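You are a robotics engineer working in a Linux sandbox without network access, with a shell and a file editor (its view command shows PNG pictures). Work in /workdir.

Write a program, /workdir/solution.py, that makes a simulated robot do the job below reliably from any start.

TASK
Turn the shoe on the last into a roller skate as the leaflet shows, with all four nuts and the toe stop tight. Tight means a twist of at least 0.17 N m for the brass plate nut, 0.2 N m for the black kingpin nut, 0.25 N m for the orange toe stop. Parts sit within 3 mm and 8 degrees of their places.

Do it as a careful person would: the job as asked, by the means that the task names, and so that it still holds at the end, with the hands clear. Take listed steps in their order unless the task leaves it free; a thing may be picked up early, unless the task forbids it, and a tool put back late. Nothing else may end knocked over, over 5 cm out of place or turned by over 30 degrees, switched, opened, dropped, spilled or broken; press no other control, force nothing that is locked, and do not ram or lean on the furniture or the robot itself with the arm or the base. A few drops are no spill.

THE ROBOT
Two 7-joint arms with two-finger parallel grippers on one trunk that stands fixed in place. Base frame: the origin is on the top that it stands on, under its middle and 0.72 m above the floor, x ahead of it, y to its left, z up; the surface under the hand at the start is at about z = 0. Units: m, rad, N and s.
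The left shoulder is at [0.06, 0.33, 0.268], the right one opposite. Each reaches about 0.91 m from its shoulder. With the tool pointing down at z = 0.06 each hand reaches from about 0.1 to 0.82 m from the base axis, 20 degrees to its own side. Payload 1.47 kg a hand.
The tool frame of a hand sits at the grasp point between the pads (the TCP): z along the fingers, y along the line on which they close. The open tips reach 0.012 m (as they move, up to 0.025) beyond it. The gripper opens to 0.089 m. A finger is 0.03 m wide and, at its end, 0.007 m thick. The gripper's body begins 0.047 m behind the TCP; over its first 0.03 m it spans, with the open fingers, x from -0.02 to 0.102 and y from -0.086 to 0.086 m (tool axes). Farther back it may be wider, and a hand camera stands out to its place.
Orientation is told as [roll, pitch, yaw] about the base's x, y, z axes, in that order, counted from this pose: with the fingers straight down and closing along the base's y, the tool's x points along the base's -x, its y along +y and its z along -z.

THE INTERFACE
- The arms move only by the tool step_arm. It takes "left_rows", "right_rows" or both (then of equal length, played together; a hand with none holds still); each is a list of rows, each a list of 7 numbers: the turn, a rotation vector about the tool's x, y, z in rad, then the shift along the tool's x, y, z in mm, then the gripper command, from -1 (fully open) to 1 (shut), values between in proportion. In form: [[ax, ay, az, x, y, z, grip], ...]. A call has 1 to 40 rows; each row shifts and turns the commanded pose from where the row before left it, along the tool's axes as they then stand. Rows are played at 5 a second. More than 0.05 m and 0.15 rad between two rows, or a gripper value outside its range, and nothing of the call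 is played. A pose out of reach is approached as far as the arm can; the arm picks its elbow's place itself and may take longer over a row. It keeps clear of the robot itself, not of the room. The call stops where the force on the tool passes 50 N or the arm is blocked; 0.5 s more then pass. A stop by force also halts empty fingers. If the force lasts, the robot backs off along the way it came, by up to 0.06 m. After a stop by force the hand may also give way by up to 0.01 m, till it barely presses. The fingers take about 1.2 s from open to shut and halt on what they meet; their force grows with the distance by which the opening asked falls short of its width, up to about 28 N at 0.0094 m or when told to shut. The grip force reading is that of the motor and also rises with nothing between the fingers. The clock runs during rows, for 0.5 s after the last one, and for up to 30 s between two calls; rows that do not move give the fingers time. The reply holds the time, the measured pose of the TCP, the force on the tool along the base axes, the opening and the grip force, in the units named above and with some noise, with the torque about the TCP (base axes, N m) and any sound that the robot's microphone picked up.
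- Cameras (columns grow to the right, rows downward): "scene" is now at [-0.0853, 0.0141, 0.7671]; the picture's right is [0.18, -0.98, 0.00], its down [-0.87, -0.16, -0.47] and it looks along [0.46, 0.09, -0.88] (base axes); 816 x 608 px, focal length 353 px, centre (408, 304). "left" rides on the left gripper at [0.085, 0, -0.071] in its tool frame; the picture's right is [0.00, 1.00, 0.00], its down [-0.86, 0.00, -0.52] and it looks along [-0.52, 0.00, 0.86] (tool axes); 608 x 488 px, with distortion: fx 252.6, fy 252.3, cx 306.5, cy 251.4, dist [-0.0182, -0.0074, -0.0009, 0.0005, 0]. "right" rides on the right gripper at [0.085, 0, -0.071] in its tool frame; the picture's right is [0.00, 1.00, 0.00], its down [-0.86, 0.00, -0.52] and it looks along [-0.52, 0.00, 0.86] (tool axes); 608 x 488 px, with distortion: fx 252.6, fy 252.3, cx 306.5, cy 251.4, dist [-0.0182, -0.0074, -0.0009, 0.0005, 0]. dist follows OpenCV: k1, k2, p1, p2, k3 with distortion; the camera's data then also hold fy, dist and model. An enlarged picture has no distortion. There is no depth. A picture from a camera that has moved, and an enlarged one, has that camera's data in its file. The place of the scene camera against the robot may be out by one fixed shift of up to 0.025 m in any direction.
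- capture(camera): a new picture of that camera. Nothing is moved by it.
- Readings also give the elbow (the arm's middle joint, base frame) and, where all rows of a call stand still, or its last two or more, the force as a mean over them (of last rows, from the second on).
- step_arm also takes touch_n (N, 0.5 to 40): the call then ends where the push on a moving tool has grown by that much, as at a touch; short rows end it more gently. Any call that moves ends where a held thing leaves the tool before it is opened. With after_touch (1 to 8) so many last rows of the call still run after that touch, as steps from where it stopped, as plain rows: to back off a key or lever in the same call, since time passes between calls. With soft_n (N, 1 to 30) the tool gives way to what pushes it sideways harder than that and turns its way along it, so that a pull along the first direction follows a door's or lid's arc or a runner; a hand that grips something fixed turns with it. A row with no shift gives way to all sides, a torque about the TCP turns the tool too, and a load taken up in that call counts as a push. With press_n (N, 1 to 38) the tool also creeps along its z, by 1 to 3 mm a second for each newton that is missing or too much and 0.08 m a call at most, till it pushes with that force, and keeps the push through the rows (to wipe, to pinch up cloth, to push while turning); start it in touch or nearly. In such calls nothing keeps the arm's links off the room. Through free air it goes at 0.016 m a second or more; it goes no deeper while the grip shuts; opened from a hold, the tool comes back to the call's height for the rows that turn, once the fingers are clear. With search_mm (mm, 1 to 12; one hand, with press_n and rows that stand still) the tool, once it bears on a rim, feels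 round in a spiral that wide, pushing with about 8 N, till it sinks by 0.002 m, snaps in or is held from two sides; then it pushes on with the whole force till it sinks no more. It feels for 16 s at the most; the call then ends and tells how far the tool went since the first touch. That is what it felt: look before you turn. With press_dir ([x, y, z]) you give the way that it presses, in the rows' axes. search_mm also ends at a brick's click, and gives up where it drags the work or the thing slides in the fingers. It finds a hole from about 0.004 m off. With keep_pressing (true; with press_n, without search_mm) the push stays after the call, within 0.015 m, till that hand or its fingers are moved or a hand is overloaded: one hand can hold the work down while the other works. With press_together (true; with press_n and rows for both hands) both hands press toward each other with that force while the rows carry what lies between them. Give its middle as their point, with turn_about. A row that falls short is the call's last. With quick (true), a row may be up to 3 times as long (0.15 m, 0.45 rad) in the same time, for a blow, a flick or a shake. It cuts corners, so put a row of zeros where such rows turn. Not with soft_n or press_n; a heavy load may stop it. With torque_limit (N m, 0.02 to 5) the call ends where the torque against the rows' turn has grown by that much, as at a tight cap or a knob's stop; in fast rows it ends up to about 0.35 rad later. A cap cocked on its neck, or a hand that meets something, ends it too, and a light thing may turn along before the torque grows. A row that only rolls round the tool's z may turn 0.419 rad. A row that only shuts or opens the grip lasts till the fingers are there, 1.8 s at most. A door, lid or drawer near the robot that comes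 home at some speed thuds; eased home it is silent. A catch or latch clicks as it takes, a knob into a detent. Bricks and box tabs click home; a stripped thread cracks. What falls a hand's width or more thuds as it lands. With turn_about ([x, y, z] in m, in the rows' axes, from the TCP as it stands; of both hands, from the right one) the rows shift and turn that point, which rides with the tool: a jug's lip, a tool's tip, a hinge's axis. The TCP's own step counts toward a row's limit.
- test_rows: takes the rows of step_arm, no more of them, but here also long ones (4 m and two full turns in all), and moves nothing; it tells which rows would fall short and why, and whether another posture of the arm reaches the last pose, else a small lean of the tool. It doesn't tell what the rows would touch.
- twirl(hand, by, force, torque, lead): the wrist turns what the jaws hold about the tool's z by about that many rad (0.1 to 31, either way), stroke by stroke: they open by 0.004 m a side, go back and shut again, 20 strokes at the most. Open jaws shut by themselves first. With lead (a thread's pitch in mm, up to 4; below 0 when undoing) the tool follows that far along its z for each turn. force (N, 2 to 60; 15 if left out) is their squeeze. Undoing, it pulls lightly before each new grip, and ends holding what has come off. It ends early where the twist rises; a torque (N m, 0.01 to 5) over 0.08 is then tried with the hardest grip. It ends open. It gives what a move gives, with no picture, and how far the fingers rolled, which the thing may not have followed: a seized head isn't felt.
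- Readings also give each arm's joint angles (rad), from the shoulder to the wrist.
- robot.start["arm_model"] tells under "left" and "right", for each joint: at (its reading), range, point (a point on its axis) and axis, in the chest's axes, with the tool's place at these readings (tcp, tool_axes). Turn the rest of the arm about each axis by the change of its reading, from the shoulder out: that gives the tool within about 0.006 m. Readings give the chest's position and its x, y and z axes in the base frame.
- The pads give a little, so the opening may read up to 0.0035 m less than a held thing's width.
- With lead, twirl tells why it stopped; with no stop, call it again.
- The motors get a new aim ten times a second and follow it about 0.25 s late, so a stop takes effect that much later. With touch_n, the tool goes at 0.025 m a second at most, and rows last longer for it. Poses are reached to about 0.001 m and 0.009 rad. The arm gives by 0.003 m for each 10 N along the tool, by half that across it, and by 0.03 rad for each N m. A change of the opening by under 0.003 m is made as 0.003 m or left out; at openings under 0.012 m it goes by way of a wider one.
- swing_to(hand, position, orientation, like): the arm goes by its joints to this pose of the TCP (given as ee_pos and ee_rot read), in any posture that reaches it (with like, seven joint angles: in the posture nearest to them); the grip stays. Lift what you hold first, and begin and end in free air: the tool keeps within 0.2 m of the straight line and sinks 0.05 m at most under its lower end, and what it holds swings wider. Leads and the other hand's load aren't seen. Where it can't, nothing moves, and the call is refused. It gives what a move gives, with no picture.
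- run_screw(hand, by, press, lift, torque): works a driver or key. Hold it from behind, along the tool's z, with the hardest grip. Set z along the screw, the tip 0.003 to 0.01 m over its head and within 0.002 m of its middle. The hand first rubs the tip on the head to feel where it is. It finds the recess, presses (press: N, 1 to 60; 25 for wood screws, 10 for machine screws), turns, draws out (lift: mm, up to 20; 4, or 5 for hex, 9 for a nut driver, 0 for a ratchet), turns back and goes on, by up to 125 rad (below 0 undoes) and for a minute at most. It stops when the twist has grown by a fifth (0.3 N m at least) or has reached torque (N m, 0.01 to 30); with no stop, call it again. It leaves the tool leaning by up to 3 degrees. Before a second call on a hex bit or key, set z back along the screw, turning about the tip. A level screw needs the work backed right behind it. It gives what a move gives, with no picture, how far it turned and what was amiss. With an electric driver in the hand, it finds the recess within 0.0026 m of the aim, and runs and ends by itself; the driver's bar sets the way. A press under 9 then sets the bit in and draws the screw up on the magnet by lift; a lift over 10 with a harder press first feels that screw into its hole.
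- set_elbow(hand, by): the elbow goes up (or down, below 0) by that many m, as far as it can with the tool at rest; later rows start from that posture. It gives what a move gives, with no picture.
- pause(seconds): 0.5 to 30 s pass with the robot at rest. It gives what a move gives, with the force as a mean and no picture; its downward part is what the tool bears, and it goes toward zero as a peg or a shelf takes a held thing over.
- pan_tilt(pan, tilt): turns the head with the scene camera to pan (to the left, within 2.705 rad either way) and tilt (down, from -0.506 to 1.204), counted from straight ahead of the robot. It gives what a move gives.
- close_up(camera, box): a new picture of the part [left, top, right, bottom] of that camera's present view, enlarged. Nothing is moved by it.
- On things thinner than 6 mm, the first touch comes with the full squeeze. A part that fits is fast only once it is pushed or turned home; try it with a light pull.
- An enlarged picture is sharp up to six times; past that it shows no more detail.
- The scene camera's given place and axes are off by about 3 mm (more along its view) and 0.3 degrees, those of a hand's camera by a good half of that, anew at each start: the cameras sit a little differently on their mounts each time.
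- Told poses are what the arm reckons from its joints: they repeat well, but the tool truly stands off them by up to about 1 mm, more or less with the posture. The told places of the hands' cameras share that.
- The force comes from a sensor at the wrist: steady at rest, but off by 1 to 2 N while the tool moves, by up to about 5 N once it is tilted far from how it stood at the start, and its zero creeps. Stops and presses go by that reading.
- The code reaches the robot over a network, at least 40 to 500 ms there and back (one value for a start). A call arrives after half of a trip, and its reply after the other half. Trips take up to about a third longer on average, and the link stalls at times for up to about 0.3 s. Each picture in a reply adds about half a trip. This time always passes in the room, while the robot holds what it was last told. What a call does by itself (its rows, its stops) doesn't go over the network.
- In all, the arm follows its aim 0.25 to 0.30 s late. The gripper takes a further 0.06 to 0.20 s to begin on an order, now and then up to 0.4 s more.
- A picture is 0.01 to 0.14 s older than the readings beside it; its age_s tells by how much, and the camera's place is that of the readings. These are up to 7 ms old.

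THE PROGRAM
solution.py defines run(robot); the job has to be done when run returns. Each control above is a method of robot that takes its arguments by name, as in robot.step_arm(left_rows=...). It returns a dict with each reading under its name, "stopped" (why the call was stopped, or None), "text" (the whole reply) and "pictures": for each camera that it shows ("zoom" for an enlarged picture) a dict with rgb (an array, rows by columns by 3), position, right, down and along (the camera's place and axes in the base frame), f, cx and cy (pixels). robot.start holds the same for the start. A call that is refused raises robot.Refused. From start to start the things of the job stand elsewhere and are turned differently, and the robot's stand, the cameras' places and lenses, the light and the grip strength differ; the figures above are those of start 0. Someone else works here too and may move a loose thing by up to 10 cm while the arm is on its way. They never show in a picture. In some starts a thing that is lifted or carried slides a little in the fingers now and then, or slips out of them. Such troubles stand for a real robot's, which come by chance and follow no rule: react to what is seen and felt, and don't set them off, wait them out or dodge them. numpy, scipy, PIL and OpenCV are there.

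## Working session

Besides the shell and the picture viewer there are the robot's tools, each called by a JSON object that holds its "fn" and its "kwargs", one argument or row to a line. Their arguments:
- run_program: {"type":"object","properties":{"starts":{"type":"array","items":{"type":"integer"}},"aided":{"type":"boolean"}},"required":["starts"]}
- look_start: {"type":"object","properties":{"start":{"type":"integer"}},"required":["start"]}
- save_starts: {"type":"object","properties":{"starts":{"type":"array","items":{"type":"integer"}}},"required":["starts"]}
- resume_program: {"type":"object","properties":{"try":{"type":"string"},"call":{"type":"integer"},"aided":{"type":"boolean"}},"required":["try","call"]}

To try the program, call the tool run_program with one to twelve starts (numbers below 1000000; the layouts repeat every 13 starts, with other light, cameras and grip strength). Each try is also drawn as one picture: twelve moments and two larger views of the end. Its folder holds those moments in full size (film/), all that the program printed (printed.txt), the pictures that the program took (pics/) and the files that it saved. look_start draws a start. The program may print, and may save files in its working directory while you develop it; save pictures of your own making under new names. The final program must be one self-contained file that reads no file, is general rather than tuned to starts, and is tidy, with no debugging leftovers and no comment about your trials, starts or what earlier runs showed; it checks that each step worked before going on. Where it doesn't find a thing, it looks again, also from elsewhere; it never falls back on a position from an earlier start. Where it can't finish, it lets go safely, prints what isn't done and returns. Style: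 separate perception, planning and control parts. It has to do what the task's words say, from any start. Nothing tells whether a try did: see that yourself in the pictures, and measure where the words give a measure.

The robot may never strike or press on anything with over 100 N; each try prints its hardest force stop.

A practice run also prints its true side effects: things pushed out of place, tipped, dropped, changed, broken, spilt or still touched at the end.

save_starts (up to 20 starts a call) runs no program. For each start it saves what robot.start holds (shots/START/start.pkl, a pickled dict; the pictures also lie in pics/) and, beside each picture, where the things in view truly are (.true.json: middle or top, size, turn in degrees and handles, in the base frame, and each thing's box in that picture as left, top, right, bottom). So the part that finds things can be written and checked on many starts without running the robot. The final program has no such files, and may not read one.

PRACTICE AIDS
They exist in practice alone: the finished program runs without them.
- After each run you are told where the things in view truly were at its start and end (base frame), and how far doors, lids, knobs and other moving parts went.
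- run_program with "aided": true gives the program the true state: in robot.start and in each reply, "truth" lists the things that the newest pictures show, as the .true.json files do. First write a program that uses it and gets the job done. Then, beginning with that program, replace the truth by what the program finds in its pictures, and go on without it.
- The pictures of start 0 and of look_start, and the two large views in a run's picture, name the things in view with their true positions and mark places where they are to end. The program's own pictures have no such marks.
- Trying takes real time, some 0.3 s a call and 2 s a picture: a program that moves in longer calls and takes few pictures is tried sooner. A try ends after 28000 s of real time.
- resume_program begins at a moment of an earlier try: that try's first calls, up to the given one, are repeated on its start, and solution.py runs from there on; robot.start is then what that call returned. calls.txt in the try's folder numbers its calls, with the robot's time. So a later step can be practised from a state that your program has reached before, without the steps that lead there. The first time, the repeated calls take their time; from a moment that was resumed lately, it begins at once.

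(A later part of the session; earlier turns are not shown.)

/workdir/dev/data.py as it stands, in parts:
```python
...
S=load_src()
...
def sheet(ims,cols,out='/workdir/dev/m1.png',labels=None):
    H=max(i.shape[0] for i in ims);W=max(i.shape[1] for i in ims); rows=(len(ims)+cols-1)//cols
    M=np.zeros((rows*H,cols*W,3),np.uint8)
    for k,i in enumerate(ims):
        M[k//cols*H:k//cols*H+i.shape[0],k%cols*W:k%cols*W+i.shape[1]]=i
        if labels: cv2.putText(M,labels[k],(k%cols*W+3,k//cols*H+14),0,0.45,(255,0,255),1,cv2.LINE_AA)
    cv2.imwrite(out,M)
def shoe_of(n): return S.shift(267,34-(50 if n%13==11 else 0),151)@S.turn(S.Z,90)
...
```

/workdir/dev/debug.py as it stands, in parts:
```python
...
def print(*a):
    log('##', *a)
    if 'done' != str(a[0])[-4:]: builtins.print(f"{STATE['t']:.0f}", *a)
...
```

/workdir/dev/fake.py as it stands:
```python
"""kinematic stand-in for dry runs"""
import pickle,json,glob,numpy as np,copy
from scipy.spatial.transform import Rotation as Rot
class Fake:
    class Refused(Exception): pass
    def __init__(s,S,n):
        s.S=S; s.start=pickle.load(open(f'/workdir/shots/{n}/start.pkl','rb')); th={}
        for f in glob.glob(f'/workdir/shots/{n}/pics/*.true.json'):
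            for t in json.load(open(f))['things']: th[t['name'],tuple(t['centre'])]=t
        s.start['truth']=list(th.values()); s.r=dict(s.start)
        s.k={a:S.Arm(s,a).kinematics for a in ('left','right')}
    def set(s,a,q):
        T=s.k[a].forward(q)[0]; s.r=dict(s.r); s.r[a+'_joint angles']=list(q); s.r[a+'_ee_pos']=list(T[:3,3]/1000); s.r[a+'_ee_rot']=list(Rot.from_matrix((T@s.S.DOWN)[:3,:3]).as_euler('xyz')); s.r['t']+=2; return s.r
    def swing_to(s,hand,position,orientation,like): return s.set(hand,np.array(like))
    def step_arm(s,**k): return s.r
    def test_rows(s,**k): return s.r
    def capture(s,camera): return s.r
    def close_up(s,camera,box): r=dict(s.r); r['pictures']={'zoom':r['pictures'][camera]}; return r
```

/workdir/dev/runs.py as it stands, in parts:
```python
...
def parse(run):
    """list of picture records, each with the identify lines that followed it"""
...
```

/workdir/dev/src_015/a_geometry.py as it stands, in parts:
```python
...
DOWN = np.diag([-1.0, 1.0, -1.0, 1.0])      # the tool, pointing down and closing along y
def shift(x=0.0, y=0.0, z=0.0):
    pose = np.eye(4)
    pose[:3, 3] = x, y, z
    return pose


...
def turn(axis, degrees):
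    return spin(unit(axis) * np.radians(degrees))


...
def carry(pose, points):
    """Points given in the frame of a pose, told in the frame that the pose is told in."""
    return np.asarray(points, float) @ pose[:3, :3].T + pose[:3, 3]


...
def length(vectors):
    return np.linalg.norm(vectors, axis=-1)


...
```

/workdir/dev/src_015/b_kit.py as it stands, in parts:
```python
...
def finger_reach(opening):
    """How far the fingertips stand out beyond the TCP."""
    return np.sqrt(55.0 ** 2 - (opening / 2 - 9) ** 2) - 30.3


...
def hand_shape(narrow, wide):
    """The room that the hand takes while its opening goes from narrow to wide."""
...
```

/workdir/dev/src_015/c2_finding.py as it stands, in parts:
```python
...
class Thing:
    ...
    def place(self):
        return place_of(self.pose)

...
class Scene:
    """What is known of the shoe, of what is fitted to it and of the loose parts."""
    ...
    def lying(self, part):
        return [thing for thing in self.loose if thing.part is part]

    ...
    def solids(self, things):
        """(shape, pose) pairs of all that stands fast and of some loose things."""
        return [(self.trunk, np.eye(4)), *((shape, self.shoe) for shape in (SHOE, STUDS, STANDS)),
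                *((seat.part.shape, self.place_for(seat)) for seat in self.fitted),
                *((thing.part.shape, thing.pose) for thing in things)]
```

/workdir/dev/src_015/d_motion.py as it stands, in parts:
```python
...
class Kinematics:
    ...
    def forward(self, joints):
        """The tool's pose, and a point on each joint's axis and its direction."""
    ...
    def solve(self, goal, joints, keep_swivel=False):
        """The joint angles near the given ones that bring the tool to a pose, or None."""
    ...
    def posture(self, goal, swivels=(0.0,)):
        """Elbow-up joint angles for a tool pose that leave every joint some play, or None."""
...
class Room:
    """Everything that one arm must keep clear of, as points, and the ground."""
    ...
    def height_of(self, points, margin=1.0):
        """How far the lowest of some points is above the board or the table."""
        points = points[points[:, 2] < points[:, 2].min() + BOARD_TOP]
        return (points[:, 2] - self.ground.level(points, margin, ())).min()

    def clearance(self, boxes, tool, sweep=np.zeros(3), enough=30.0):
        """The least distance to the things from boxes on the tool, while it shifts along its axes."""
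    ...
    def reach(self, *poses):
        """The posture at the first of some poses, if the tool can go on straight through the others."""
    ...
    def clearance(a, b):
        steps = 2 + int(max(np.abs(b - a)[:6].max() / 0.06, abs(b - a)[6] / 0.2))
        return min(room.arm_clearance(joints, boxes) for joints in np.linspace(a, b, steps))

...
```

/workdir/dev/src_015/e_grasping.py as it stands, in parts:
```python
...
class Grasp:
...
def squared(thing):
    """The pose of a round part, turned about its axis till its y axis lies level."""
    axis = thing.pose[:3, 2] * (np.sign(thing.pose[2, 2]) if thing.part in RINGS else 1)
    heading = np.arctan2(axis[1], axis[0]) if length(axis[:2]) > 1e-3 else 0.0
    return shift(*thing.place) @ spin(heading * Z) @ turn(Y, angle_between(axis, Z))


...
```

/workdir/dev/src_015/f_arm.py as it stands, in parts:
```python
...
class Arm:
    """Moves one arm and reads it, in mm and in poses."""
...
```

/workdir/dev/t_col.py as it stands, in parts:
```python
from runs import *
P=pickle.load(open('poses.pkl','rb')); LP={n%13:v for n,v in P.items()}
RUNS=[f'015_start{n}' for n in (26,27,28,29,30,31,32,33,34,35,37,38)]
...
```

```bash
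cd /workdir/runs; grep -E "lower (brass|black|white).* -(2\.[0-9]|3\.[0-9]*|9\.8) *\]" 015_*/log.txt | cut -c1-150; echo; grep -n -B4 -A12 -m1 "lower brass.*-2\.8" 015_start28/log.txt | cut -c1-260; echo; grep -n -B5 -A6 "lower black.*-2\.7" 015_*/log.txt | cut -c1-260; echo;  grep -n -B3 -A6 "lower white.*-9\.8" 015_*/log.txt | cut -c1-260
```

```text
015_start28/log.txt:[238 409] lower brass nut at the toe off [-0.   0.  -2.8] cpu 0.0
015_start28/log.txt:[328 603] lower brass nut at the toe off [-0.1  0.2 -3. ] cpu 0.0
015_start28/log.txt:[418 795] lower brass nut at the toe off [-0.1  0.1 -2.6] cpu 0.0
015_start28/log.txt:[508 984] lower brass nut at the toe off [ 0.1  0.3 -2.6] cpu 0.0
015_start28/log.txt:[606 1188] lower brass nut at the toe off [-0.1  0.2 -3.1] cpu 0.0
015_start28/log.txt:[696 1378] lower brass nut at the toe off [-0.1  0.  -2.7] cpu 0.0
015_start29/log.txt:[471 741] lower black nut at the heel off [ 0.5  0.1 -2.7] cpu 0.0
015_start38/log.txt:[637 1032] lower white cushion at the toe off [-5.   1.3 -9.8] cpu 0.0

330-[236 404]   . close_up [248, 254, 360, 344]
331-[236 404] find_in_hand brass nut was [ 3.  0. 21.] now [ 2.9  0.  21.1] change [ 0.1  0.  -0.1] [-0.   0.1  0. ] q 0.60 ERR [-0.  -0.3 -0.1] true tilt 180 yaw -141.0 cpu 0.1
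332-[237 407]   . step_ l 6 tou7 [268.8  52.  201.7] [ -0.   0. -75.] F [ 0.1 -0.3 -0.7] Tz 0.01 w 20.3 j7 2.74 
333-[238 409]   . step_ l 5 tou4 [268.8  52.2 187.1] [ -0.   0. -75.] F [ 0.2 -0.2 -0.3] Tz 0.01 w 20.3 j7 2.74 
334:[238 409] lower brass nut at the toe off [-0.   0.  -2.8] cpu 0.0
335-[239 410]   . step_ l 1  [268.8  52.3 187. ] [ -0.  -0. -75.] F [ 0.  -0.1  0. ] Tz 0.0 w 25.6 j7 2.73 
336-[240 411]   . step_ l 2  [268.4  54.7 188.3] [ -0.   0. -75.] F [ 0.2 -0.2  0. ] Tz 0.0 w 25.6 j7 2.73 
337-[241 413]   . step_ l 1  [268.   54.6 188.2] [ -0.   0. -75.] F [-1.6 -0.2  0.3] Tz 0.0 w 20.0 j7 2.73 
338-[242 416]   . step_ l 14 tor0.1 [267.9  54.5 188. ] [ -0.   0. -21.] F [-1.1  0.9  3.3] Tz 0.02 w 20.0 j7 -2.2 
339-[243 417]   . step_ l 1  [267.7  54.6 186.7] [ -0.   0. -21.] F [ 0.3 -0.1 -0.2] Tz 0.0 w 25.2 j7 -2.2 
340-[244 420]   . step_ l 13  [268.1  54.9 188.1] [   0.   -0. -105.] F [ 0.1  0.  -0.1] Tz 0.0 w 25.2 j7 2.24 
341-[245 422]   . step_ l 1  [267.8  55.  188. ] [  -0.   -0. -105.] F [-0.7  0.4 -0.2] Tz 0.0 w 20.9 j7 2.23 
342-[246 425]   . step_ l 12 tor0.1 [267.6  54.8 187.7] [ -0.   0. -22.] F [-0.7  0.7  3.2] Tz 0.02 w 20.9 j7 -2.23 
343-[247 426]   . step_ l 1  [268.6  54.9 186.5] [ -0.   0. -22.] F [ 0.3 -0.1 -0.1] Tz 0.0 w 25.9 j7 -2.24 
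344-[248 430]   . step_ l 13  [267.9  54.7 187.3] [   0.   -0. -105.] F [ 0.1 -0.2  0.1] Tz 0.0 w 25.9 j7 2.24 
345-[249 431]   . step_ l 1  [267.8  54.8 187.2] [  -0.   -0. -105.] F [-0.3 -0.2  0.2] Tz 0.01 w 20.9 j7 2.24 
346-[250 434]   . step_ l 12 tor0.1 [267.8  54.4 186.8] [ -0.   0. -23.] F [-0.4  0.8  2.8] Tz 0.0 w 20.9 j7 -2.24 

015_start29/log.txt-628-[468 738]   . swing l 0  [265.6 -19.7 253.8] [ -0.   0. 105.] F [-0.1  0.2 -0.7] Tz 0.0 w 24.8 j7 -0.26  stops so far: 1, the hardest at 50 N
015_start29/log.txt-629-[469 738]   . close_up [244, 252, 364, 349]
015_start29/log.txt-630-[469 738] find_in_hand black nut was [ 3.1  0.  21.4] now [ 3.   0.  21.5] change [ 0.1  0.  -0.1] [-0.   0.4  0. ] q 0.50 ERR [-0.5  0.4  0.3] true tilt 0 yaw -161.0 cpu 0.1
015_start29/log.txt-631-[470 739]   . step_ l 2 tou7 [265.9 -19.4 241.5] [  0.  -1. 105.] F [-0.4 -0.1 -0.3] Tz 0.01 w 24.8 j7 -0.26  stops so far: 1, the hardest at 50 N
015_start29/log.txt-632-[471 741]   . step_ l 5 tou4 [266.3 -19.4 227.5] [  0.  -1. 105.] F [-0.2  0.6  0.6] Tz 0.0 w 24.8 j7 -0.26  stops so far: 1, the hardest at 50 N
015_start29/log.txt:633:[471 741] lower black nut at the heel off [ 0.5  0.1 -2.7] cpu 0.0
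015_start29/log.txt-634-[472 742]   . step_ l 1  [266.4 -19.3 227.8] [  0.  -1. 105.] F [0.6 0.5 1. ] Tz 0.01 w 29.5 j7 -0.26  heard: thud stops so far: 1, the hardest at 50 N
015_start29/log.txt-635-[473 744]   . step_ l 8  [265.7 -19.7 226.9] [ -0.   0. -91.] F [-3.3 10.1  9. ] Tz -0.21 w 30.8 j7 2.56  stops so far: 1, the hardest at 50 N
015_start29/log.txt-636-[474 746]   . step_ l 1  [265.4 -20.2 223.9] [ -0.   0. -90.] F [-3.   5.7  2.2] Tz -0.06 w 0.0 j7 2.56  stops so far: 1, the hardest at 50 N
015_start29/log.txt-637-[475 748]   . step_ l 1  [266.2 -18.5 225.3] [ -0.   1. -90.] F [0.5 6.8 4. ] Tz -0.07 w 30.4 j7 2.57  stops so far: 1, the hardest at 50 N
015_start29/log.txt-638-[475 748] ## black nut at the heel: the black nut at the heel is not between the jaws
015_start29/log.txt-639-[476 749]   . step_ l 3  [266.8 -22.4 264.5] [  0.  -0. -90.] F [-0.3  0.1 -0.4] Tz 0.0 w 30.1 j7 2.56  stops so far: 1, the hardest at 50 N

015_start38/log.txt-819-[635 1022]   . step_ r 1 tou7 [267.6  94.4 242.5] [ -0.  -9. -90.] F [-0.5  0.9 -0.8] Tz 0.03 w 21.5 j7 -0.39  stops so far: 1
015_start38/log.txt-820-[636 1024]   . step_ r 13 tou4 [267.7  94.6 225.4] [ -0.  -9. -90.] F [-0.9  0.4  0. ] Tz 0.01 w 21.5 j7 -0.38 STOP 8 (right hand): touch; the  stops so far: 1
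015_start38/log.txt-821-[637 1032]   . step_ r 5 pre6 [263.   96.2 197.7] [  1.  -8. -91.] F [0.  0.4 1.3] Tz 0.0 w 21.5 j7 -0.35 STOP 5 (right hand): it sank and bears again, or is held from two sides; the com the right tool went since the first touch: [-0.00
015_start38/log.txt:822:[637 1032] lower white cushion at the toe off [-5.   1.3 -9.8] cpu 0.0
015_start38/log.txt-823-[638 1034]   . step_ r 1  [262.2  96.4 197.5] [  1.  -8. -91.] F [-2.1  0.   2. ] Tz -0.01 w 27.7 j7 -0.35  stops so far: 1
015_start38/log.txt-824-[639 1036]   . step_ r 4  [262.9  95.9 267. ] [  1.  -8. -91.] F [-0.1  0.4 -0.5] Tz 0.0 w 28.1 j7 -0.37  stops so far: 1
015_start38/log.txt-825-[640 1036]   . close_up [257, 186, 366, 274]
015_start38/log.txt-826-[640 1036] find_on_pin white cushion at the toe [-0.1  0.5  0.1] [-0.6  0.1 -0. ] q 0.12 ERR [ 6.5 -2.  27.9] true tilt 0 yaw -60.0 cpu 0.4
015_start38/log.txt-827-[641 1037]   . swing r 0  [268.   94.  276.4] [  0.  -0. -90.] F [-0.2  0.5 -0.3] Tz 0.0 w 28.1 j7 -0.45  stops so far: 1
015_start38/log.txt-828-[642 1037]   . close_up [250, 192, 359, 279]
```

```bash
cd /workdir/runs; grep -n -B6 -A8 "the truck left the fingers" 015_*/log.txt | cut -c13-270; echo; grep -n -B7 -A5 "lower toe stop.* 2\.1" 015_*/log.txt | cut -c13-290
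```

```text
log.txt-413-[313 503]   . swing r 0  [253.6 115.4 275.1] [   0.   -0. -180.] F [ 0.3 -0.4 -2.8] Tz 0.01 w 13.9 j7 1.16 
log.txt-414-[314 503]   . close_up [26, 36, 588, 488]
log.txt-415-[314 503] find_in_hand truck was [13.7  0.  22.5] now [14.5  0.  26.8] change [-0.   0.7 -4.3] [-1.4 -1.  -0. ] q 0.64 ERR [ 0.  -0.5  0.4] true tilt 3 yaw 90.0 cpu 0.4
log.txt-416-[315 505]   . step_ r 3 tou7 [252.  114.9 252.1] [ -1.   1. 180.] F [ 0.3 -0.3 -2.7] Tz 0.01 w 13.9 j7 1.18 
log.txt-417-[316 508]   . step_ r 15 tou4 [252.  114.7 231.4] [ -1.   1. 180.] F [ 0.7  1.2 -2.8] Tz 0.04 w 13.9 j7 1.18 STOP 10 (right hand): touch; the
log.txt-418-[317 509]   . step_ r 5 pre6 [252.2 115.  228.4] [ -1.   1. 180.] F [ 0.3 -0.4 -0.3] Tz 0.01 w 0.0 j7 1.18 STOP 4 (right hand): the held thing left the tool; the commanded pose is now the the right tool went since the first touch: [0.0001, -0.000
log.txt:419:[317 509] ## truck at the toe: the truck left the fingers
log.txt-420-[318 510]   . step_ r 2  [251.8 114.9 258.5] [ -1.   1. 180.] F [ 0.3 -0.4 -0.5] Tz 0.01 w 0.0 j7 1.18 
log.txt-421-[319 510]   . close_up [112, 53, 505, 368]
log.txt-422-[319 510] find_on_pin truck at the toe [-0.7  0.3  9.8] [-0.   3.6 -0.9] q 0.45 ERR [ 0.5 -0.7 -1. ] true tilt 15 yaw 89.0 cpu 1.0
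log.txt-423-[320 514]   . swing r 0  [267.8 115.2 276.2] [ 0. -0. 90.] F [ 0.4 -0.6 -0.5] Tz 0.01 w 0.0 j7 2.71 
log.txt-424-[321 514]   . close_up [144, 92, 471, 354]
log.txt-425-[321 514] find_on_pin truck at the toe [-1.   0.2  9.5] [-0.3 -3.  -0.7] q 0.53 ERR [ 0.4 -0.4 -0.8] true tilt 15 yaw 89.0 cpu 1.1
log.txt-426-[322 519]   . swing r 0  [266.9 115.8 275.6] [  0.  -0. -90.] F [ 0.2 -0.6 -0.7] Tz 0.01 w 0.0 j7 -0.42 
log.txt-427-[323 519]   . close_up [143, 91, 471, 355]

log.txt-869-[661 1096]   . step_ l 3  [ 204.2 -194.4  105.6] [-0.  0.  2.] F [-0.6 -0.2  0.6] Tz -0.02 w 25.9 j7 -1.8  stops so far: 1
log.txt-870-[662 1098]   . step_ l 4 tou7 [ 204.3 -194.4   74.6] [-0.  0.  2.] F [-0.2 -0.5  0.5] Tz -0.02 w 25.9 j7 -1.8  stops so far: 1
log.txt-871-[663 1100]   . step_ l 5 tou4 [ 204.5 -193.7   59.6] [-0.  0.  2.] F [-0.5 -0.5  0.7] Tz -0.02 w 25.9 j7 -1.8  stops so far: 1
log.txt-872-[664 1101]   . step_ l 1  [ 204.3 -194.5   60.5] [-0.  0.  2.] F [-0.5 -1.8  1.1] Tz -0.05 w 15.8 j7 -1.8  stops so far: 1
log.txt-873-[665 1102]   . step_ l 2 tou15 [ 204.3 -194.7   74.9] [-0.  0.  2.] F [-0.4  0.  -1.7] Tz -0.02 w 15.1 j7 -1.8  stops so far: 1
log.txt-874-[666 1104]   . step_ l 3  [ 204.5 -194.   121.4] [-0.  0.  2.] F [-0.5 -0.8  0.3] Tz -0.02 w 0.0 j7 -1.81 STOP 3 (left hand): the held thing left the tool; the commanded pose is now the  stops so far: 1
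log.txt:875:[666 1104] ## truck at the toe: the truck left the fingers
log.txt-876-[667 1105]   . step_ l 3  [ 204.8 -194.1  181.5] [-0.  0.  2.] F [-0.5 -0.5 -0.1] Tz -0.02 w 0.0 j7 -1.8  stops so far: 1
log.txt-877-[668 1105]   . swing_to REFUSED it found no way there; nothing moved
log.txt-878-[669 1105]   . swing_to REFUSED it found no way there; nothing moved
log.txt-879-[670 1105]   . swing_to REFUSED it found no way there; nothing moved
log.txt-880-[671 1105]   . swing_to REFUSED it found no way there; nothing moved
log.txt-881-[672 1105]   . swing_to REFUSED it found no way there; nothing moved
log.txt-882-[673 1105]   . swing_to REFUSED it found no way there; nothing moved
log.txt-883-[674 1105]   . swing_to REFUSED it found no way there; nothing moved

log.txt-1311-[1016 1691]   . step_ r 3  [ 382.2 -415.6  113.5] [ 0. -0. 75.] F [-0.8  1.4  0.4] Tz -0.02 w 41.0 j7 1.57  stops so far: 1
log.txt-1312-[1017 1694]   . swing r 0  [269.6 115.8 320.2] [-0. -0. 79.] F [-0.4  0.9  0.1] Tz -0.02 w 41.0 j7 2.91  stops so far: 1
log.txt-1313-[1018 1696]   . swing r 0  [269.4 116.4 267.9] [-0. -0. 75.] F [-1.   0.5  0.2] Tz -0.02 w 41.0 j7 2.97  stops so far: 1
log.txt-1314-[1019 1696]   . close_up [226, 224, 390, 356]
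log.txt-1315-[1019 1696] find_in_hand toe stop was [ 2.7  0.  25.8] now [ 1.3 -0.  24.8] change [1.3 0.  1. ] [ 0.1  1.  -0. ] q 0.53 ERR [ 0.1  2.2 -1.9] true tilt 1 yaw -97.0 cpu 0.1
log.txt-1316-[1020 1699]   . step_ r 5 tou7 [268.5 114.8 224.6] [-0. -1. 75.] F [-0.9  0.9  0.2] Tz -0.01 w 41.0 j7 2.98  stops so far: 1
log.txt-1317-[1021 1701]   . step_ r 5 tou4 [268.5 114.9 215.4] [-0. -1. 75.] F [-1.2  0.6  1.3] Tz -0.02 w 41.0 j7 2.98 STOP 5 (right hand): touch; the  stops so far: 1
log.txt:1318:[1021 1701] lower toe stop off [0.2 0.  2.1] cpu 0.0
log.txt-1319-[1022 1702]   . step_ r 1  [268.5 114.9 215.3] [-0. -1. 75.] F [-1.2  0.8  0.9] Tz -0.02 w 46.4 j7 2.98  stops so far: 1
log.txt-1320-[1023 1706]   . step_ r 15  [267.8 114.1 213.3] [ 0.  0. 35.] F [-0.8  1.8  2.8] Tz 0.02 w 47.5 j7 -2.58  stops so far: 1
log.txt-1321-[1024 1708]   . step_ r 1  [267.9 113.7 212.3] [ 0. -0. 35.] F [-1.   0.9  0.7] Tz -0.02 w 0.0 j7 -2.57  stops so far: 1
log.txt-1322-[1025 1709]   . step_ r 1  [266.1 114.8 212.6] [ 0. -0. 35.] F [-2.9  2.6  0.9] Tz 0.0 w 46.8 j7 -2.57  stops so far: 1
log.txt-1323-[1025 1709] ## toe stop: the toe stop is not between the jaws
```

```bash
cd /workdir/runs; sed -n 800,850p 015_start38/log.txt | cut -c1-250 | sed 's/ stops so far.*//'
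```

```text
[619 993]   . swing_to REFUSED it found no way there; nothing moved
[620 993]   . swing_to REFUSED it found no way there; nothing moved
[620 993] best_grasp R white cushion c 2.2 at [197.5 323.6  38.9] tilt 8 lean 8 held [ 3.   0.  21.7] op 34 cpu 1.8
[621 999]   . swing r 0  [208.6 320.5 123.4] [ -0.  -8. 165.] F [-0.1  0.5 -0.1] Tz 0.01 w 33.9 j7 1.5 
[622 999]   . close_up [255, 175, 358, 258]
[622 999] identify 4 at [197.4 323.6  17. ] x2 -> white cushion [197.4 323.5  17. ] tilt 0 hd 0 q 0.81 ERR [0.4 0.5 0. ] true tilt 0 yaw -170.0 cpu 0.9
[622 999] best_grasp R white cushion c 1.8 at [197.4 323.5  38.9] tilt 8 lean 8 held [ 3.   0.  21.7] op 34 cpu 1.2
[624 1004]   . step_ r 2  [203.2 321.4  83.3] [ -0.  -8. 165.] F [-0.1  0.2 -0.3] Tz 0.0 w 33.9 j7 1.7 
[625 1006]   . step_ r 4 tou7 [199.1 323.1  52.5] [ -0.  -8. 165.] F [ 0.3  0.4 -0.1] Tz 0.02 w 33.9 j7 1.91 
[626 1008]   . step_ r 5 tou4 [197.7 323.6  39.3] [ -0.  -8. 165.] F [-0.3  0.3 -0.1] Tz 0.01 w 33.9 j7 1.93 
[627 1009]   . step_ r 1  [197.7 323.7  39.5] [ -0.  -8. 165.] F [-0.4  0.3  0.1] Tz 0.0 w 21.5 j7 1.93 
[628 1011]   . step_ r 2 tou15 [197.3 323.1  54. ] [ -0.  -8. 165.] F [ 0.1  0.1 -0.1] Tz 0.01 w 21.5 j7 1.94 
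[629 1012]   . step_ r 3  [198.1 323.9  99.8] [ -0.  -8. 165.] F [ 0.3  0.4 -0.2] Tz 0.02 w 21.5 j7 1.92 
[630 1016]   . swing r 0  [268.3  93.6 320.8] [ -0.   0. -93.] F [ 0.   0.5 -0.6] Tz 0.0 w 21.5 j7 -0.41 
[631 1018]   . swing r 0  [267.9  94.5 255.6] [ -0.  -8. -90.] F [-0.2  0.7 -0.5] Tz 0.01 w 21.5 j7 -0.39 
[632 1018]   . close_up [248, 252, 361, 343]
[632 1018] find_in_hand white cushion was [ 2.9  0.  22.3] now [ 2.4 -0.  22.6] change [ 0.5  0.  -0.3] [-0.   0.5  0. ] q 0.79 ERR [-0.2 -0.2 -0.2] true tilt 1 yaw -64.0 cpu 0.1
[633 1020]   . step_ r 2 tou7 [268.7  94.5 242.6] [ -0.  -9. -90.] F [-0.1  0.6 -0.8] Tz 0.02 w 21.5 j7 -0.39 
[634 1021]   . step_ r 1 tou7 [267.4  95.5 242.6] [ -0.  -9. -90.] F [-0.3  0.8 -0.8] Tz 0.01 w 21.5 j7 -0.39 
[635 1022]   . step_ r 1 tou7 [267.6  94.4 242.5] [ -0.  -9. -90.] F [-0.5  0.9 -0.8] Tz 0.03 w 21.5 j7 -0.39 
[636 1024]   . step_ r 13 tou4 [267.7  94.6 225.4] [ -0.  -9. -90.] F [-0.9  0.4  0. ] Tz 0.01 w 21.5 j7 -0.38 STOP 8 (right hand): touch; the 
[637 1032]   . step_ r 5 pre6 [263.   96.2 197.7] [  1.  -8. -91.] F [0.  0.4 1.3] Tz 0.0 w 21.5 j7 -0.35 STOP 5 (right hand): it sank and bears again, or is held from two sides; the com the right tool went since the first touch: [-0.0049, 0.0015, -0
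[637 1032] lower white cushion at the toe off [-5.   1.3 -9.8] cpu 0.0
[638 1034]   . step_ r 1  [262.2  96.4 197.5] [  1.  -8. -91.] F [-2.1  0.   2. ] Tz -0.01 w 27.7 j7 -0.35 
[639 1036]   . step_ r 4  [262.9  95.9 267. ] [  1.  -8. -91.] F [-0.1  0.4 -0.5] Tz 0.0 w 28.1 j7 -0.37 
[640 1036]   . close_up [257, 186, 366, 274]
[640 1036] find_on_pin white cushion at the toe [-0.1  0.5  0.1] [-0.6  0.1 -0. ] q 0.12 ERR [ 6.5 -2.  27.9] true tilt 0 yaw -60.0 cpu 0.4
[641 1037]   . swing r 0  [268.   94.  276.4] [  0.  -0. -90.] F [-0.2  0.5 -0.3] Tz 0.0 w 28.1 j7 -0.45 
[642 1037]   . close_up [250, 192, 359, 279]
[642 1037] find_on_pin white cushion at the toe [-0.1  0.9  0.3] [-0.3  0.   0. ] q 0.12 ERR [ 6.9 -2.  28.1] true tilt 0 yaw -60.0 cpu 0.4
[643 1042]   . swing r 0  [268.2  93.9 276. ] [ 0. -0. 90.] F [-0.3  0.6 -0.6] Tz 0.0 w 28.1 j7 2.69 
[644 1042]   . close_up [250, 192, 359, 280]
[644 1042] find_on_pin white cushion at the toe [ 0.  -0.3 18.6] [ 0.6 -0.3  0. ] q 0.07 ERR [ 5.7 -2.1 46.4] true tilt 0 yaw -60.0 cpu 0.4
[645 1046]   . swing r 0  [ 333.5 -200.6  279. ] [ 0.  0. 40.] F [ 0.2  0.8 -0.4] Tz 0.0 w 28.1 j7 2.86 
[646 1046]   . capture 
[647 1049]   . swing r 0  [389.8  68.4 279.2] [  0.   0. 140.] F [ 0.4  0.5 -0.7] Tz -0.01 w 28.1 j7 1.58 
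[648 1049]   . capture 
[649 1053]   . swing r 0  [ 231.8 -575.7  320.3] [ -0.   0. 125.] F [ 0.   0.6 -0.6] Tz 0.0 w 28.1 j7 0.0 
[650 1056]   . swing l 0  [302.4 366.5 278.6] [  0.   0. 100.] F [ 0.3 -0.2 -0.1] Tz 0.02 w 27.3 j7 -1.52 
[651 1056]   . capture 
[652 1059]   . swing l 0  [158.2 200.8 339.3] [ -0.  -0. -40.] F [ 0.3 -0.4  0.1] Tz 0.01 w 27.3 j7 -2.9 
[653 1059]   . capture 
[654 1063]   . swing l 0  [391.2 -51.6 278.4] [  0.  -0. 100.] F [ 0.  -0.3  0.2] Tz 0.01 w 27.3 j7 -0.53 
[655 1063]   . capture 
[656 1067]   . swing l 0  [231.9 576.1 319.9] [   0.   -0. -125.] F [ 0.3 -0.4  0.3] Tz 0.01 w 27.3 j7 0.0 
[657 1069]   . swing r 0  [ 180.7 -294.1  279. ] [   0.    0. -140.] F [ 0.2  0.8 -0.9] Tz 0.02 w 28.1 j7 -0.41 
[658 1069]   . capture 
[659 1071]   . swing r 0  [ 270.1 -205.1  279. ] [  -0.    0. -140.] F [ 0.   0.5 -0.8] Tz 0.01 w 28.1 j7 -0.17 
[660 1071]   . capture 
[661 1073]   . swing r 0  [ 248.3 -232.8  208.8] [   0.    0. -120.] F [ 0.1  0.5 -0.6] Tz 0.01 w 28.1 j7 -0.57 
[662 1073]   . capture 
```

```bash
cd /workdir/runs; for n in 26 27 28 29 30 31 32 33 34 35 37 38; do echo "== $n"; grep "##" 015_start$n/log.txt | grep -v ": done" | sed -E 's/^\[[0-9]+ /[/' | cut -c1-110 | awk '{k=$0; sub(/^\[[0-9]+\] /,"",k); if(k!=p) print; p=k}' | head -7; done
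```

```text
== 26
[192] ## brass nut at the heel: the brass nut cannot be looked at
[392] ## brass nut at the toe: the brass nut cannot be looked at
[917] ## Stopped: the brass nut at the toe could not be fitted.
[917] ## Not done: brass nut at the toe, red cushion at the heel, red cushion at the toe, truck at the heel, t
== 27
[507] ## truck at the heel: there is no way to take the truck
[552] ## truck at the toe: there is no way to take the truck
[596] ## Stopped: the truck at the toe could not be fitted.
[596] ## Not done: truck at the toe, white cushion at the heel, white cushion at the toe, retainer at the heel
== 28
[346] ## brass nut at the toe: there is no way to take the brass nut
[592] ## brass nut at the toe: the brass nut at the toe does not get tight
[1176] ## brass nut at the toe: the fingers met something on their way to the brass nut
[1368] ## brass nut at the toe: the brass nut at the toe does not get tight
[1568] ## brass nut at the toe: the fingers met something on their way to the brass nut
[1572] ## Stopped: the brass nut at the toe could not be fitted.
[1572] ## Not done: brass nut at the toe, red cushion at the heel, red cushion at the toe, truck at the heel, 
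== 29
[708] ## black nut at the heel: there is no way to take the black nut
[715] ## black nut at the heel: the right arm was stopped on its way
[748] ## black nut at the heel: the black nut at the heel is not between the jaws
[774] ## black nut at the heel: the left arm was stopped on its way
[775] ## black nut at the heel: the black nut has been moved
[800] ## black nut at the heel: the right arm was stopped on its way
[802] ## Stopped: the black nut at the heel could not be fitted.
== 30
[302] ## plate: there is no way to take the plate
[335] ## Stopped: the plate could not be fitted.
[335] ## Not done: plate, brass nut at the heel, brass nut at the toe, red cushion at the heel, red cushion at
== 31
== 32
[177] ## plate: there is no way to take the plate
[221] ## Stopped: the plate could not be fitted.
[221] ## Not done: plate, brass nut at the heel, brass nut at the toe, red cushion at the heel, red cushion at
== 33
[637] ## brass nut at the toe: the brass nut cannot be looked at
[642] ## brass nut at the toe: the brass nut has been moved
[716] ## brass nut at the toe: the brass nut cannot be looked at
[1201] ## Stopped: the brass nut at the toe could not be fitted.
[1201] ## Not done: brass nut at the toe, red cushion at the heel, red cushion at the toe, truck at the heel, 
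== 34
[206] ## brass nut at the heel: there is no way to take the brass nut
[354] ## brass nut at the toe: there is no way to take the brass nut
[604] ## Stopped: the brass nut at the toe could not be fitted.
[604] ## Not done: brass nut at the toe, red cushion at the heel, red cushion at the toe, truck at the heel, t
== 35
[509] ## truck at the toe: the truck left the fingers
[623] ## white cushion at the toe: there is no way to take the white cushion
[1028] ## white cushion at the toe: there is no place for the white cushion
[1028] ## Stopped: the white cushion at the toe could not be fitted.
[1028] ## Not done: white cushion at the toe, retainer at the heel, retainer at the toe, black nut at the heel
[1028] ## The hand is not clear: there is no place for the white cushion.
== 37
[437] ## red cushion at the heel: there is no way to take the red cushion
[532] ## red cushion at the toe: there is no way to take the red cushion
[862] ## red cushion at the toe: the right arm was stopped on its way
[943] ## red cushion at the toe: there is no way to take the red cushion
[1104] ## truck at the toe: the truck left the fingers
[1140] ## truck at the toe: the truck has been moved
[1709] ## toe stop: the toe stop is not between the jaws
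== 38
[627] ## white cushion at the heel: there is no way to take the white cushion
[720] ## white cushion at the toe: there is no way to take the white cushion
[935] ## white cushion at the toe: the fingers met something on their way to the white cushion
[1165] ## white cushion at the toe: the white cushion has been moved
[1363] ## Stopped: the white cushion at the toe could not be fitted.
[1363] ## Not done: white cushion at the toe, retainer at the heel, retainer at the toe, black nut at the heel
```

```bash
cd /workdir/dev; grep -n -m1 "stops so far" ../runs/015_start38/log.txt | cut -c1-300; python3 - <<'E'
from runs import *
R=parse('015_start38')
ims=[cv2.imread(r['file']) for r in R if r['call'] in (632,640,642,644,648)]
sheet([cv2.resize(i,(456,366)) for i in ims],3)
E
grep -n "truck at the toe" ../runs/015_start38/log.txt | cut -c1-200; tail -30 ../runs/015_start38/printed.txt | cut -c1-200
```

```text
756:[584 934]   . step_ r 5 tou4 [200.3 320.5  67.7] [   0.   -8. -150.] F [-0.1  0.4  0.1] Tz 0.0 w 33.9 j7 1.19 STOP 1 (right hand): the arm was blocked (forearm on something outside); the com the right forearm leant on something, up to 28 N stops so far: 1
405:[308 567] lower truck at the toe off [ 0.7 -2.8  0.9] cpu 0.1
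409:[311 571] find_on_pin truck at the toe [0.8 0.3 1.7] [ 0.1  1.8 -2.8] q 0.80 ERR [0.2 0.7 0. ] true tilt 0 yaw 87.0 cpu 0.8
410:[311 571] ## truck at the toe: done
627 white cushion at the heel: there is no way to take the white cushion
720 white cushion at the toe: there is no way to take the white cushion
781 white cushion at the toe: there is no way to take the white cushion
861 white cushion at the toe: there is no way to take the white cushion
935 white cushion at the toe: the fingers met something on their way to the white cushion
1165 white cushion at the toe: the white cushion has been moved
1303 white cushion at the toe: the white cushion has been moved
1348 white cushion at the toe: the white cushion has been moved
1350 white cushion at the toe: the white cushion has been moved
1353 white cushion at the toe: the white cushion has been moved
1363 Stopped: the white cushion at the toe could not be fitted.
1363 Not done: white cushion at the toe, retainer at the heel, retainer at the toe, black nut at the heel, black nut at the toe, green spacer, toe stop.
end 1367.7 cpu 315
```

View /workdir/dev/m1.png

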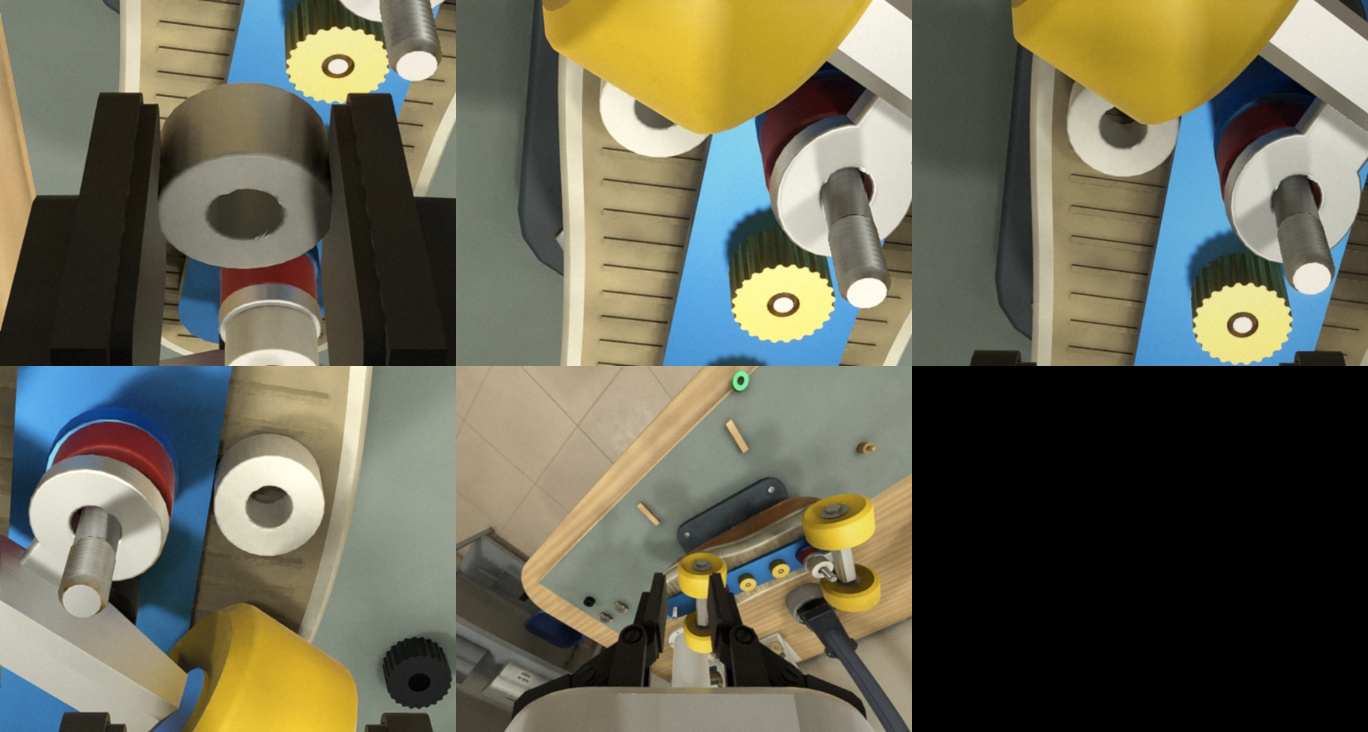

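```bash
cd /workdir/dev; grep -E "best_grasp . brass|##|REFUSED" ../runs/015_start34/log.txt | cut -c1-170 | head -24; python3 - <<'E'
from data import *
from fake import Fake
np.set_printoptions(precision=2,suppress=True,linewidth=190)
r=Fake(S,8); a=S.Arm(r,'left'); k=a.kinematics
print(k.low,k.high)
for flip in (0,1):
  for rr in (100,120,140,160,180,200,220,240):
    g=S.shift(60+rr,330,38)@S.turn(S.Z,180)@S.DOWN
    out=None
    for j4 in (2.4,2.9):
        q=k.solve(g,[0,-0.3,0,j4,np.pi*flip,-0.5 if flip else 1.0,0 if not flip else np.pi],True)
        if q is not None: out=q;break
    print(flip,rr,out, None if out is None else k.forward(out)[1][[3,5]].round().tolist())
E
```

```text
[126 181] ## plate: done
[130 188] best_grasp L brass nut c 13.3 at [172.6 153.4  42.1] tilt 30 lean 30 held [10.   0.  23.2] op 33 cpu 5.7
[130 188] best_grasp R brass nut None cpu 9.1
[131 206] best_grasp L brass nut None cpu 14.0
[131 206] ## brass nut at the heel: there is no way to take the brass nut
[137 227] best_grasp L brass nut c 0.0 at [451.4 383.3  38.2] tilt 0 lean 0 held [ 3.   0.  21.2] op 33 cpu 0.4
[139 231] best_grasp L brass nut c 0.0 at [451.3 383.3  38.2] tilt 0 lean 0 held [ 3.   0.  21.2] op 33 cpu 0.4
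[194 347] ## brass nut at the heel: done
[198 354] best_grasp L brass nut None cpu 12.3
[198 354] best_grasp R brass nut None cpu 9.4
[198 354] ## brass nut at the toe: there is no way to take the brass nut
[201 378] best_grasp L brass nut None cpu 8.9
[201 378] best_grasp R brass nut None cpu 12.8
[201 378] ## brass nut at the toe: there is no way to take the brass nut
[204 402] best_grasp L brass nut None cpu 13.1
[204 402] best_grasp R brass nut None cpu 13.2
[204 402] ## brass nut at the toe: there is no way to take the brass nut
[207 432] best_grasp L brass nut None cpu 13.5
[207 432] best_grasp R brass nut None cpu 13.8
[207 432] ## brass nut at the toe: there is no way to take the brass nut
[210 462] best_grasp L brass nut None cpu 13.5
[210 462] best_grasp R brass nut None cpu 14.2
[210 462] ## brass nut at the toe: there is no way to take the brass nut
[213 492] best_grasp L brass nut None cpu 12.7
[-3.05 -2.02 -3.05 -0.05 -3.05 -1.66 -3.05] [3.05 2.06 3.05 3.16 3.05 3.11 3.05]
0 100 None None
0 120 None None
0 140 None None
0 160 None None
0 180 None None
0 200 None None
0 220 [ 0.   -0.45  0.    3.12  0.    0.47  0.  ] [[-20.0, 330.0, 555.0], [204.0, 330.0, 285.0]]
0 240 [ 0.   -0.36  0.    3.06  0.    0.44  0.  ] [[8.0, 330.0, 561.0], [224.0, 330.0, 285.0]]
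1 100 None None
1 120 None None
1 140 None None
1 160 None None
1 180 None None
1 200 None None
1 220 None None
1 240 None None
```

```bash
cd /workdir/dev; python3 - <<'E'
from data import *
from fake import Fake
np.set_printoptions(precision=2,suppress=True,linewidth=190)
r=Fake(S,8); a=S.Arm(r,'left'); k=a.kinematics
rng=np.random.default_rng(0)
for sw in (0.2,0.4,0.7,1.0,1.4):
  q=k.posture(S.shift(60+300,330,38)@S.turn(S.Z,180)@S.DOWN,(sw,))
  last=None
  for rr in range(300,60,-5):
    g=S.shift(60+rr,330,38)@S.turn(S.Z,180)@S.DOWN
    q2=k.solve(g,q,True)
    if q2 is None or min((q2-k.low)[:6].min(),(k.high-q2)[:6].min())<0.05: break
    q=q2; last=rr
  print(sw,last,q,k.forward(q)[1][[3,5]].round().tolist())
print('flipped')
for sw in (0.1,0.2,0.4,0.7):
  for rr in (100,120,160,200):
    g=S.shift(60+rr,330,38)@S.turn(S.Z,180)@S.DOWN
    for t in range(30):
        q=k.solve(g,[rng.normal()*.3,-0.3,sw,2.9,rng.choice([-1,1])*rng.uniform(1.5,3),-0.6,rng.uniform(-3,3)],True)
        if q is not None and min((q-k.low)[:6].min(),(k.high-q)[:6].min())>0.05 and abs(q[0])<2: print(sw,rr,q,k.forward(q)[1][[3,5]].round().tolist()); break
E
```

```text
0.2 225 [-0.13 -0.43  0.2   3.1   0.18  0.47 -0.11] [[-13.0, 310.0, 556.0], [209.0, 321.0, 285.0]]
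0.4 225 [-0.27 -0.44  0.4   3.1   0.37  0.49 -0.23] [[-14.0, 289.0, 554.0], [211.0, 313.0, 285.0]]
0.7 215 [-0.46 -0.55  0.7   3.11  0.67  0.57 -0.41] [[-31.0, 248.0, 540.0], [205.0, 300.0, 285.0]]
1.0 205 [-0.64 -0.73  1.    3.11  0.97  0.75 -0.6 ] [[-53.0, 190.0, 505.0], [202.0, 287.0, 285.0]]
1.4 190 [-0.84 -1.41  1.4   3.11  1.39  1.42 -0.81] [[-92.0, 81.0, 323.0], [198.0, 275.0, 285.0]]
flipped
0.2 100 [-0.3  -0.32  0.2   3.02 -3.   -0.44 -3.38] [[23.0, 308.0, 563.0], [234.0, 348.0, 285.0]]
0.4 100 [-0.61 -0.36  0.4   3.03 -2.83 -0.46  2.62] [[26.0, 281.0, 560.0], [226.0, 368.0, 285.0]]
0.4 120 [-0.54 -0.26  0.4   2.96 -2.9  -0.43  2.77] [[46.0, 298.0, 564.0], [251.0, 357.0, 285.0]]
0.7 100 [-1.12 -0.52  0.7   3.09 -2.49 -0.56  2.08] [[42.0, 215.0, 542.0], [197.0, 396.0, 285.0]]
0.7 120 [-0.99 -0.36  0.7   3.   -2.63 -0.48  2.36] [[52.0, 256.0, 556.0], [234.0, 384.0, 285.0]]
0.7 160 [-0.79 -0.13  0.7   2.82 -2.94 -0.43 -3.43] [[85.0, 307.0, 564.0], [293.0, 351.0, 285.0]]
```

```bash
cd /workdir/dev; cat > t_why.py <<'E'
from data import *
from fake import Fake
np.set_printoptions(precision=1,suppress=True,linewidth=190)
P=pickle.load(open('poses.pkl','rb'))
n=21; r=Fake(S,8); arms=[S.Arm(r,s) for s in ('left','right')]
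sc=S.Scene(shoe_of(n),[a.kinematics.shoulder for a in arms]); sc.loose=[S.Thing(getattr(S,k),T,q) for k,T,q in P[n]]
th=min(sc.lying(S.BRASS),key=lambda t:t.place[0]); print([(t.part.name,t.place) for t in sc.loose if S.length(t.place-th.place)<150])
for a in arms:
  room=S.Room(a.kinematics,sc.ground,sc.solids([x for x in sc.loose if x is not th]))
  hand=S.hand_shape(21,33); print(a.side)
  for lean in (-45,-30,-20,-15,-8,0,8,15,20,30,45):
    row=''
    for yaw in range(0,360,5):
        best=' '
        for aside,short in ((3,0),(3,2),(10,2),(-10,2)):
            tool=S.squared(th)@S.turn(S.Z,yaw)@S.turn(S.Y,lean)@S.DOWN@S.shift(-aside,0,3.5-short-S.finger_reach(20.7))
            if room.height_of(S.carry(tool,hand.skin))<0.6: continue
            g=S.Grasp(tool,S.Thing(S.BRASS,np.eye(4)),33,0)
            gap=room.clearance(hand.solids,tool,-60*S.Z,enough=8)>2
            ik=a.kinematics.posture(tool) is not None
            c='.' if not gap and not ik else 'g' if not ik else 'k' if not gap else 'B' if room.reach(g.before) is None else 'F' if room.reach(g.before,tool) is None else 'A' if room.reach(g.before,tool,g.after) is None else '#'
            if ' .kgBFA#'.index(c)>' .kgBFA#'.index(best): best=c
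            if aside==3 and short==2 and not gap and not ik: break
        row+=best
    print(f'{lean:4d}',row)
E
time python3 t_why.py
```

```text
[('brass nut', array([175.3, 154.5,  17. ])), ('black nut', array([176.6, 261. ,  17.3]))]
left
 -45 g##kkkkkkkkkkkkk                                         ...........gggg
 -30 ggggkkkkkkkkkkkkkkkkkkkkkkkkkkkkkkkkkkkkkkkkkkk....................ggggg
 -20 ggggggkkkkkkkkkkkkkkkkkkkkkkkkkkkkkkkkkkkkkk......................gggggg
 -15 gggggg.kkkkkkkkkkkkkkkkkkkkkkkkkkkkkkkkkkkk......................ggggggg
  -8 ...........kkkkkkkkkkkkkkkkkkkkkkkkkkkk.................................
   0 ........................................................................
   8 kkkk..........................................kkkkkkkkkkkkk.....kkkkkkkk
  15 kkkkkkk.....................................kkkkkkkkkkkkkk......kkkkkkkk
  20 kkkkkkkk..................................kkkkkkkkkkkkkkkk.......kkkkkkk
  30 kkkkkkkkkkk.............................kkkkkkkkkkkkkkkkk.........kkkkkk
  45 kkkkkkkkkkkkk...................ggggg##kkkkkkkkkkkkkkk..............kkkk
right
 -45 BBBkkkkkkk......                                         kkkkkkkkkkkBBBB
 -30 BBBBkkkkkkkkkkk..kkkkkkkkkkkkkkkkkkkkkkkkkkkkkkkkkkkkkkkkkkkkkkkkkkBBBBB
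 -20 BBBBBBkkkkkkkkk.kkkkkkkkkkkkkkkkkkkkkkkkkkkkkkkkkkkkkkkkkkkkkkkkkkBBBBBB
 -15 BBBBBBkkkkkkkkk..kkkkkkkkkkkkkkkkkkkkkkkkkkkkkkkkkkkkkkkkkkkkkkkkBBBBBBB
  -8 BBBBBkkkkkkkkkk..kkkkkkkkkkkkkkkkkkkkkkkkkkkkkkkkkkkkkkkkkkkkBkBBBBBBBBB
   0 kkkkkkkkkkkkkk....kkkkkkkkkkkkkkkkkkkkkkkkkkkkkkkkkkkkkkkkkkkkkkkkkkkkkk
   8 kkkkkkkkkkkkkk....kkkkkkkkkkkkkkkkkkkkkkkkkkkkkkkkkkkkkkkkkkkkkkkkkkkkkk
  15 kkkkkkkkkkkkkk....kkkkkkkkkkkkkkkkkkkkkkkkkkkkkkkkkkkkkkkkkkkkkkkkkkkkkk
  20 kkkkkkkkkkkkk.....kkkkkkkkkkkkkkkkkkkkkkkkkkkkkkkkkkkkkkkkkkkkkkkkkkkkkk
  30 kkkkkkkkkkkkk.....kkkkkkkkkkkkkkkkkkkkkkkkkkkkkkkkkkkkkkkkkkkkkkkkkkkkkk
  45 kkkkkkkkkkkkk.....kkkkkkkkkkkkkkBBBBBBBkkkkkkk....kkkk....kkkkkkkkkkkkkk
real	0m8.174s
user	0m8.319s
sys	0m0.056s
```

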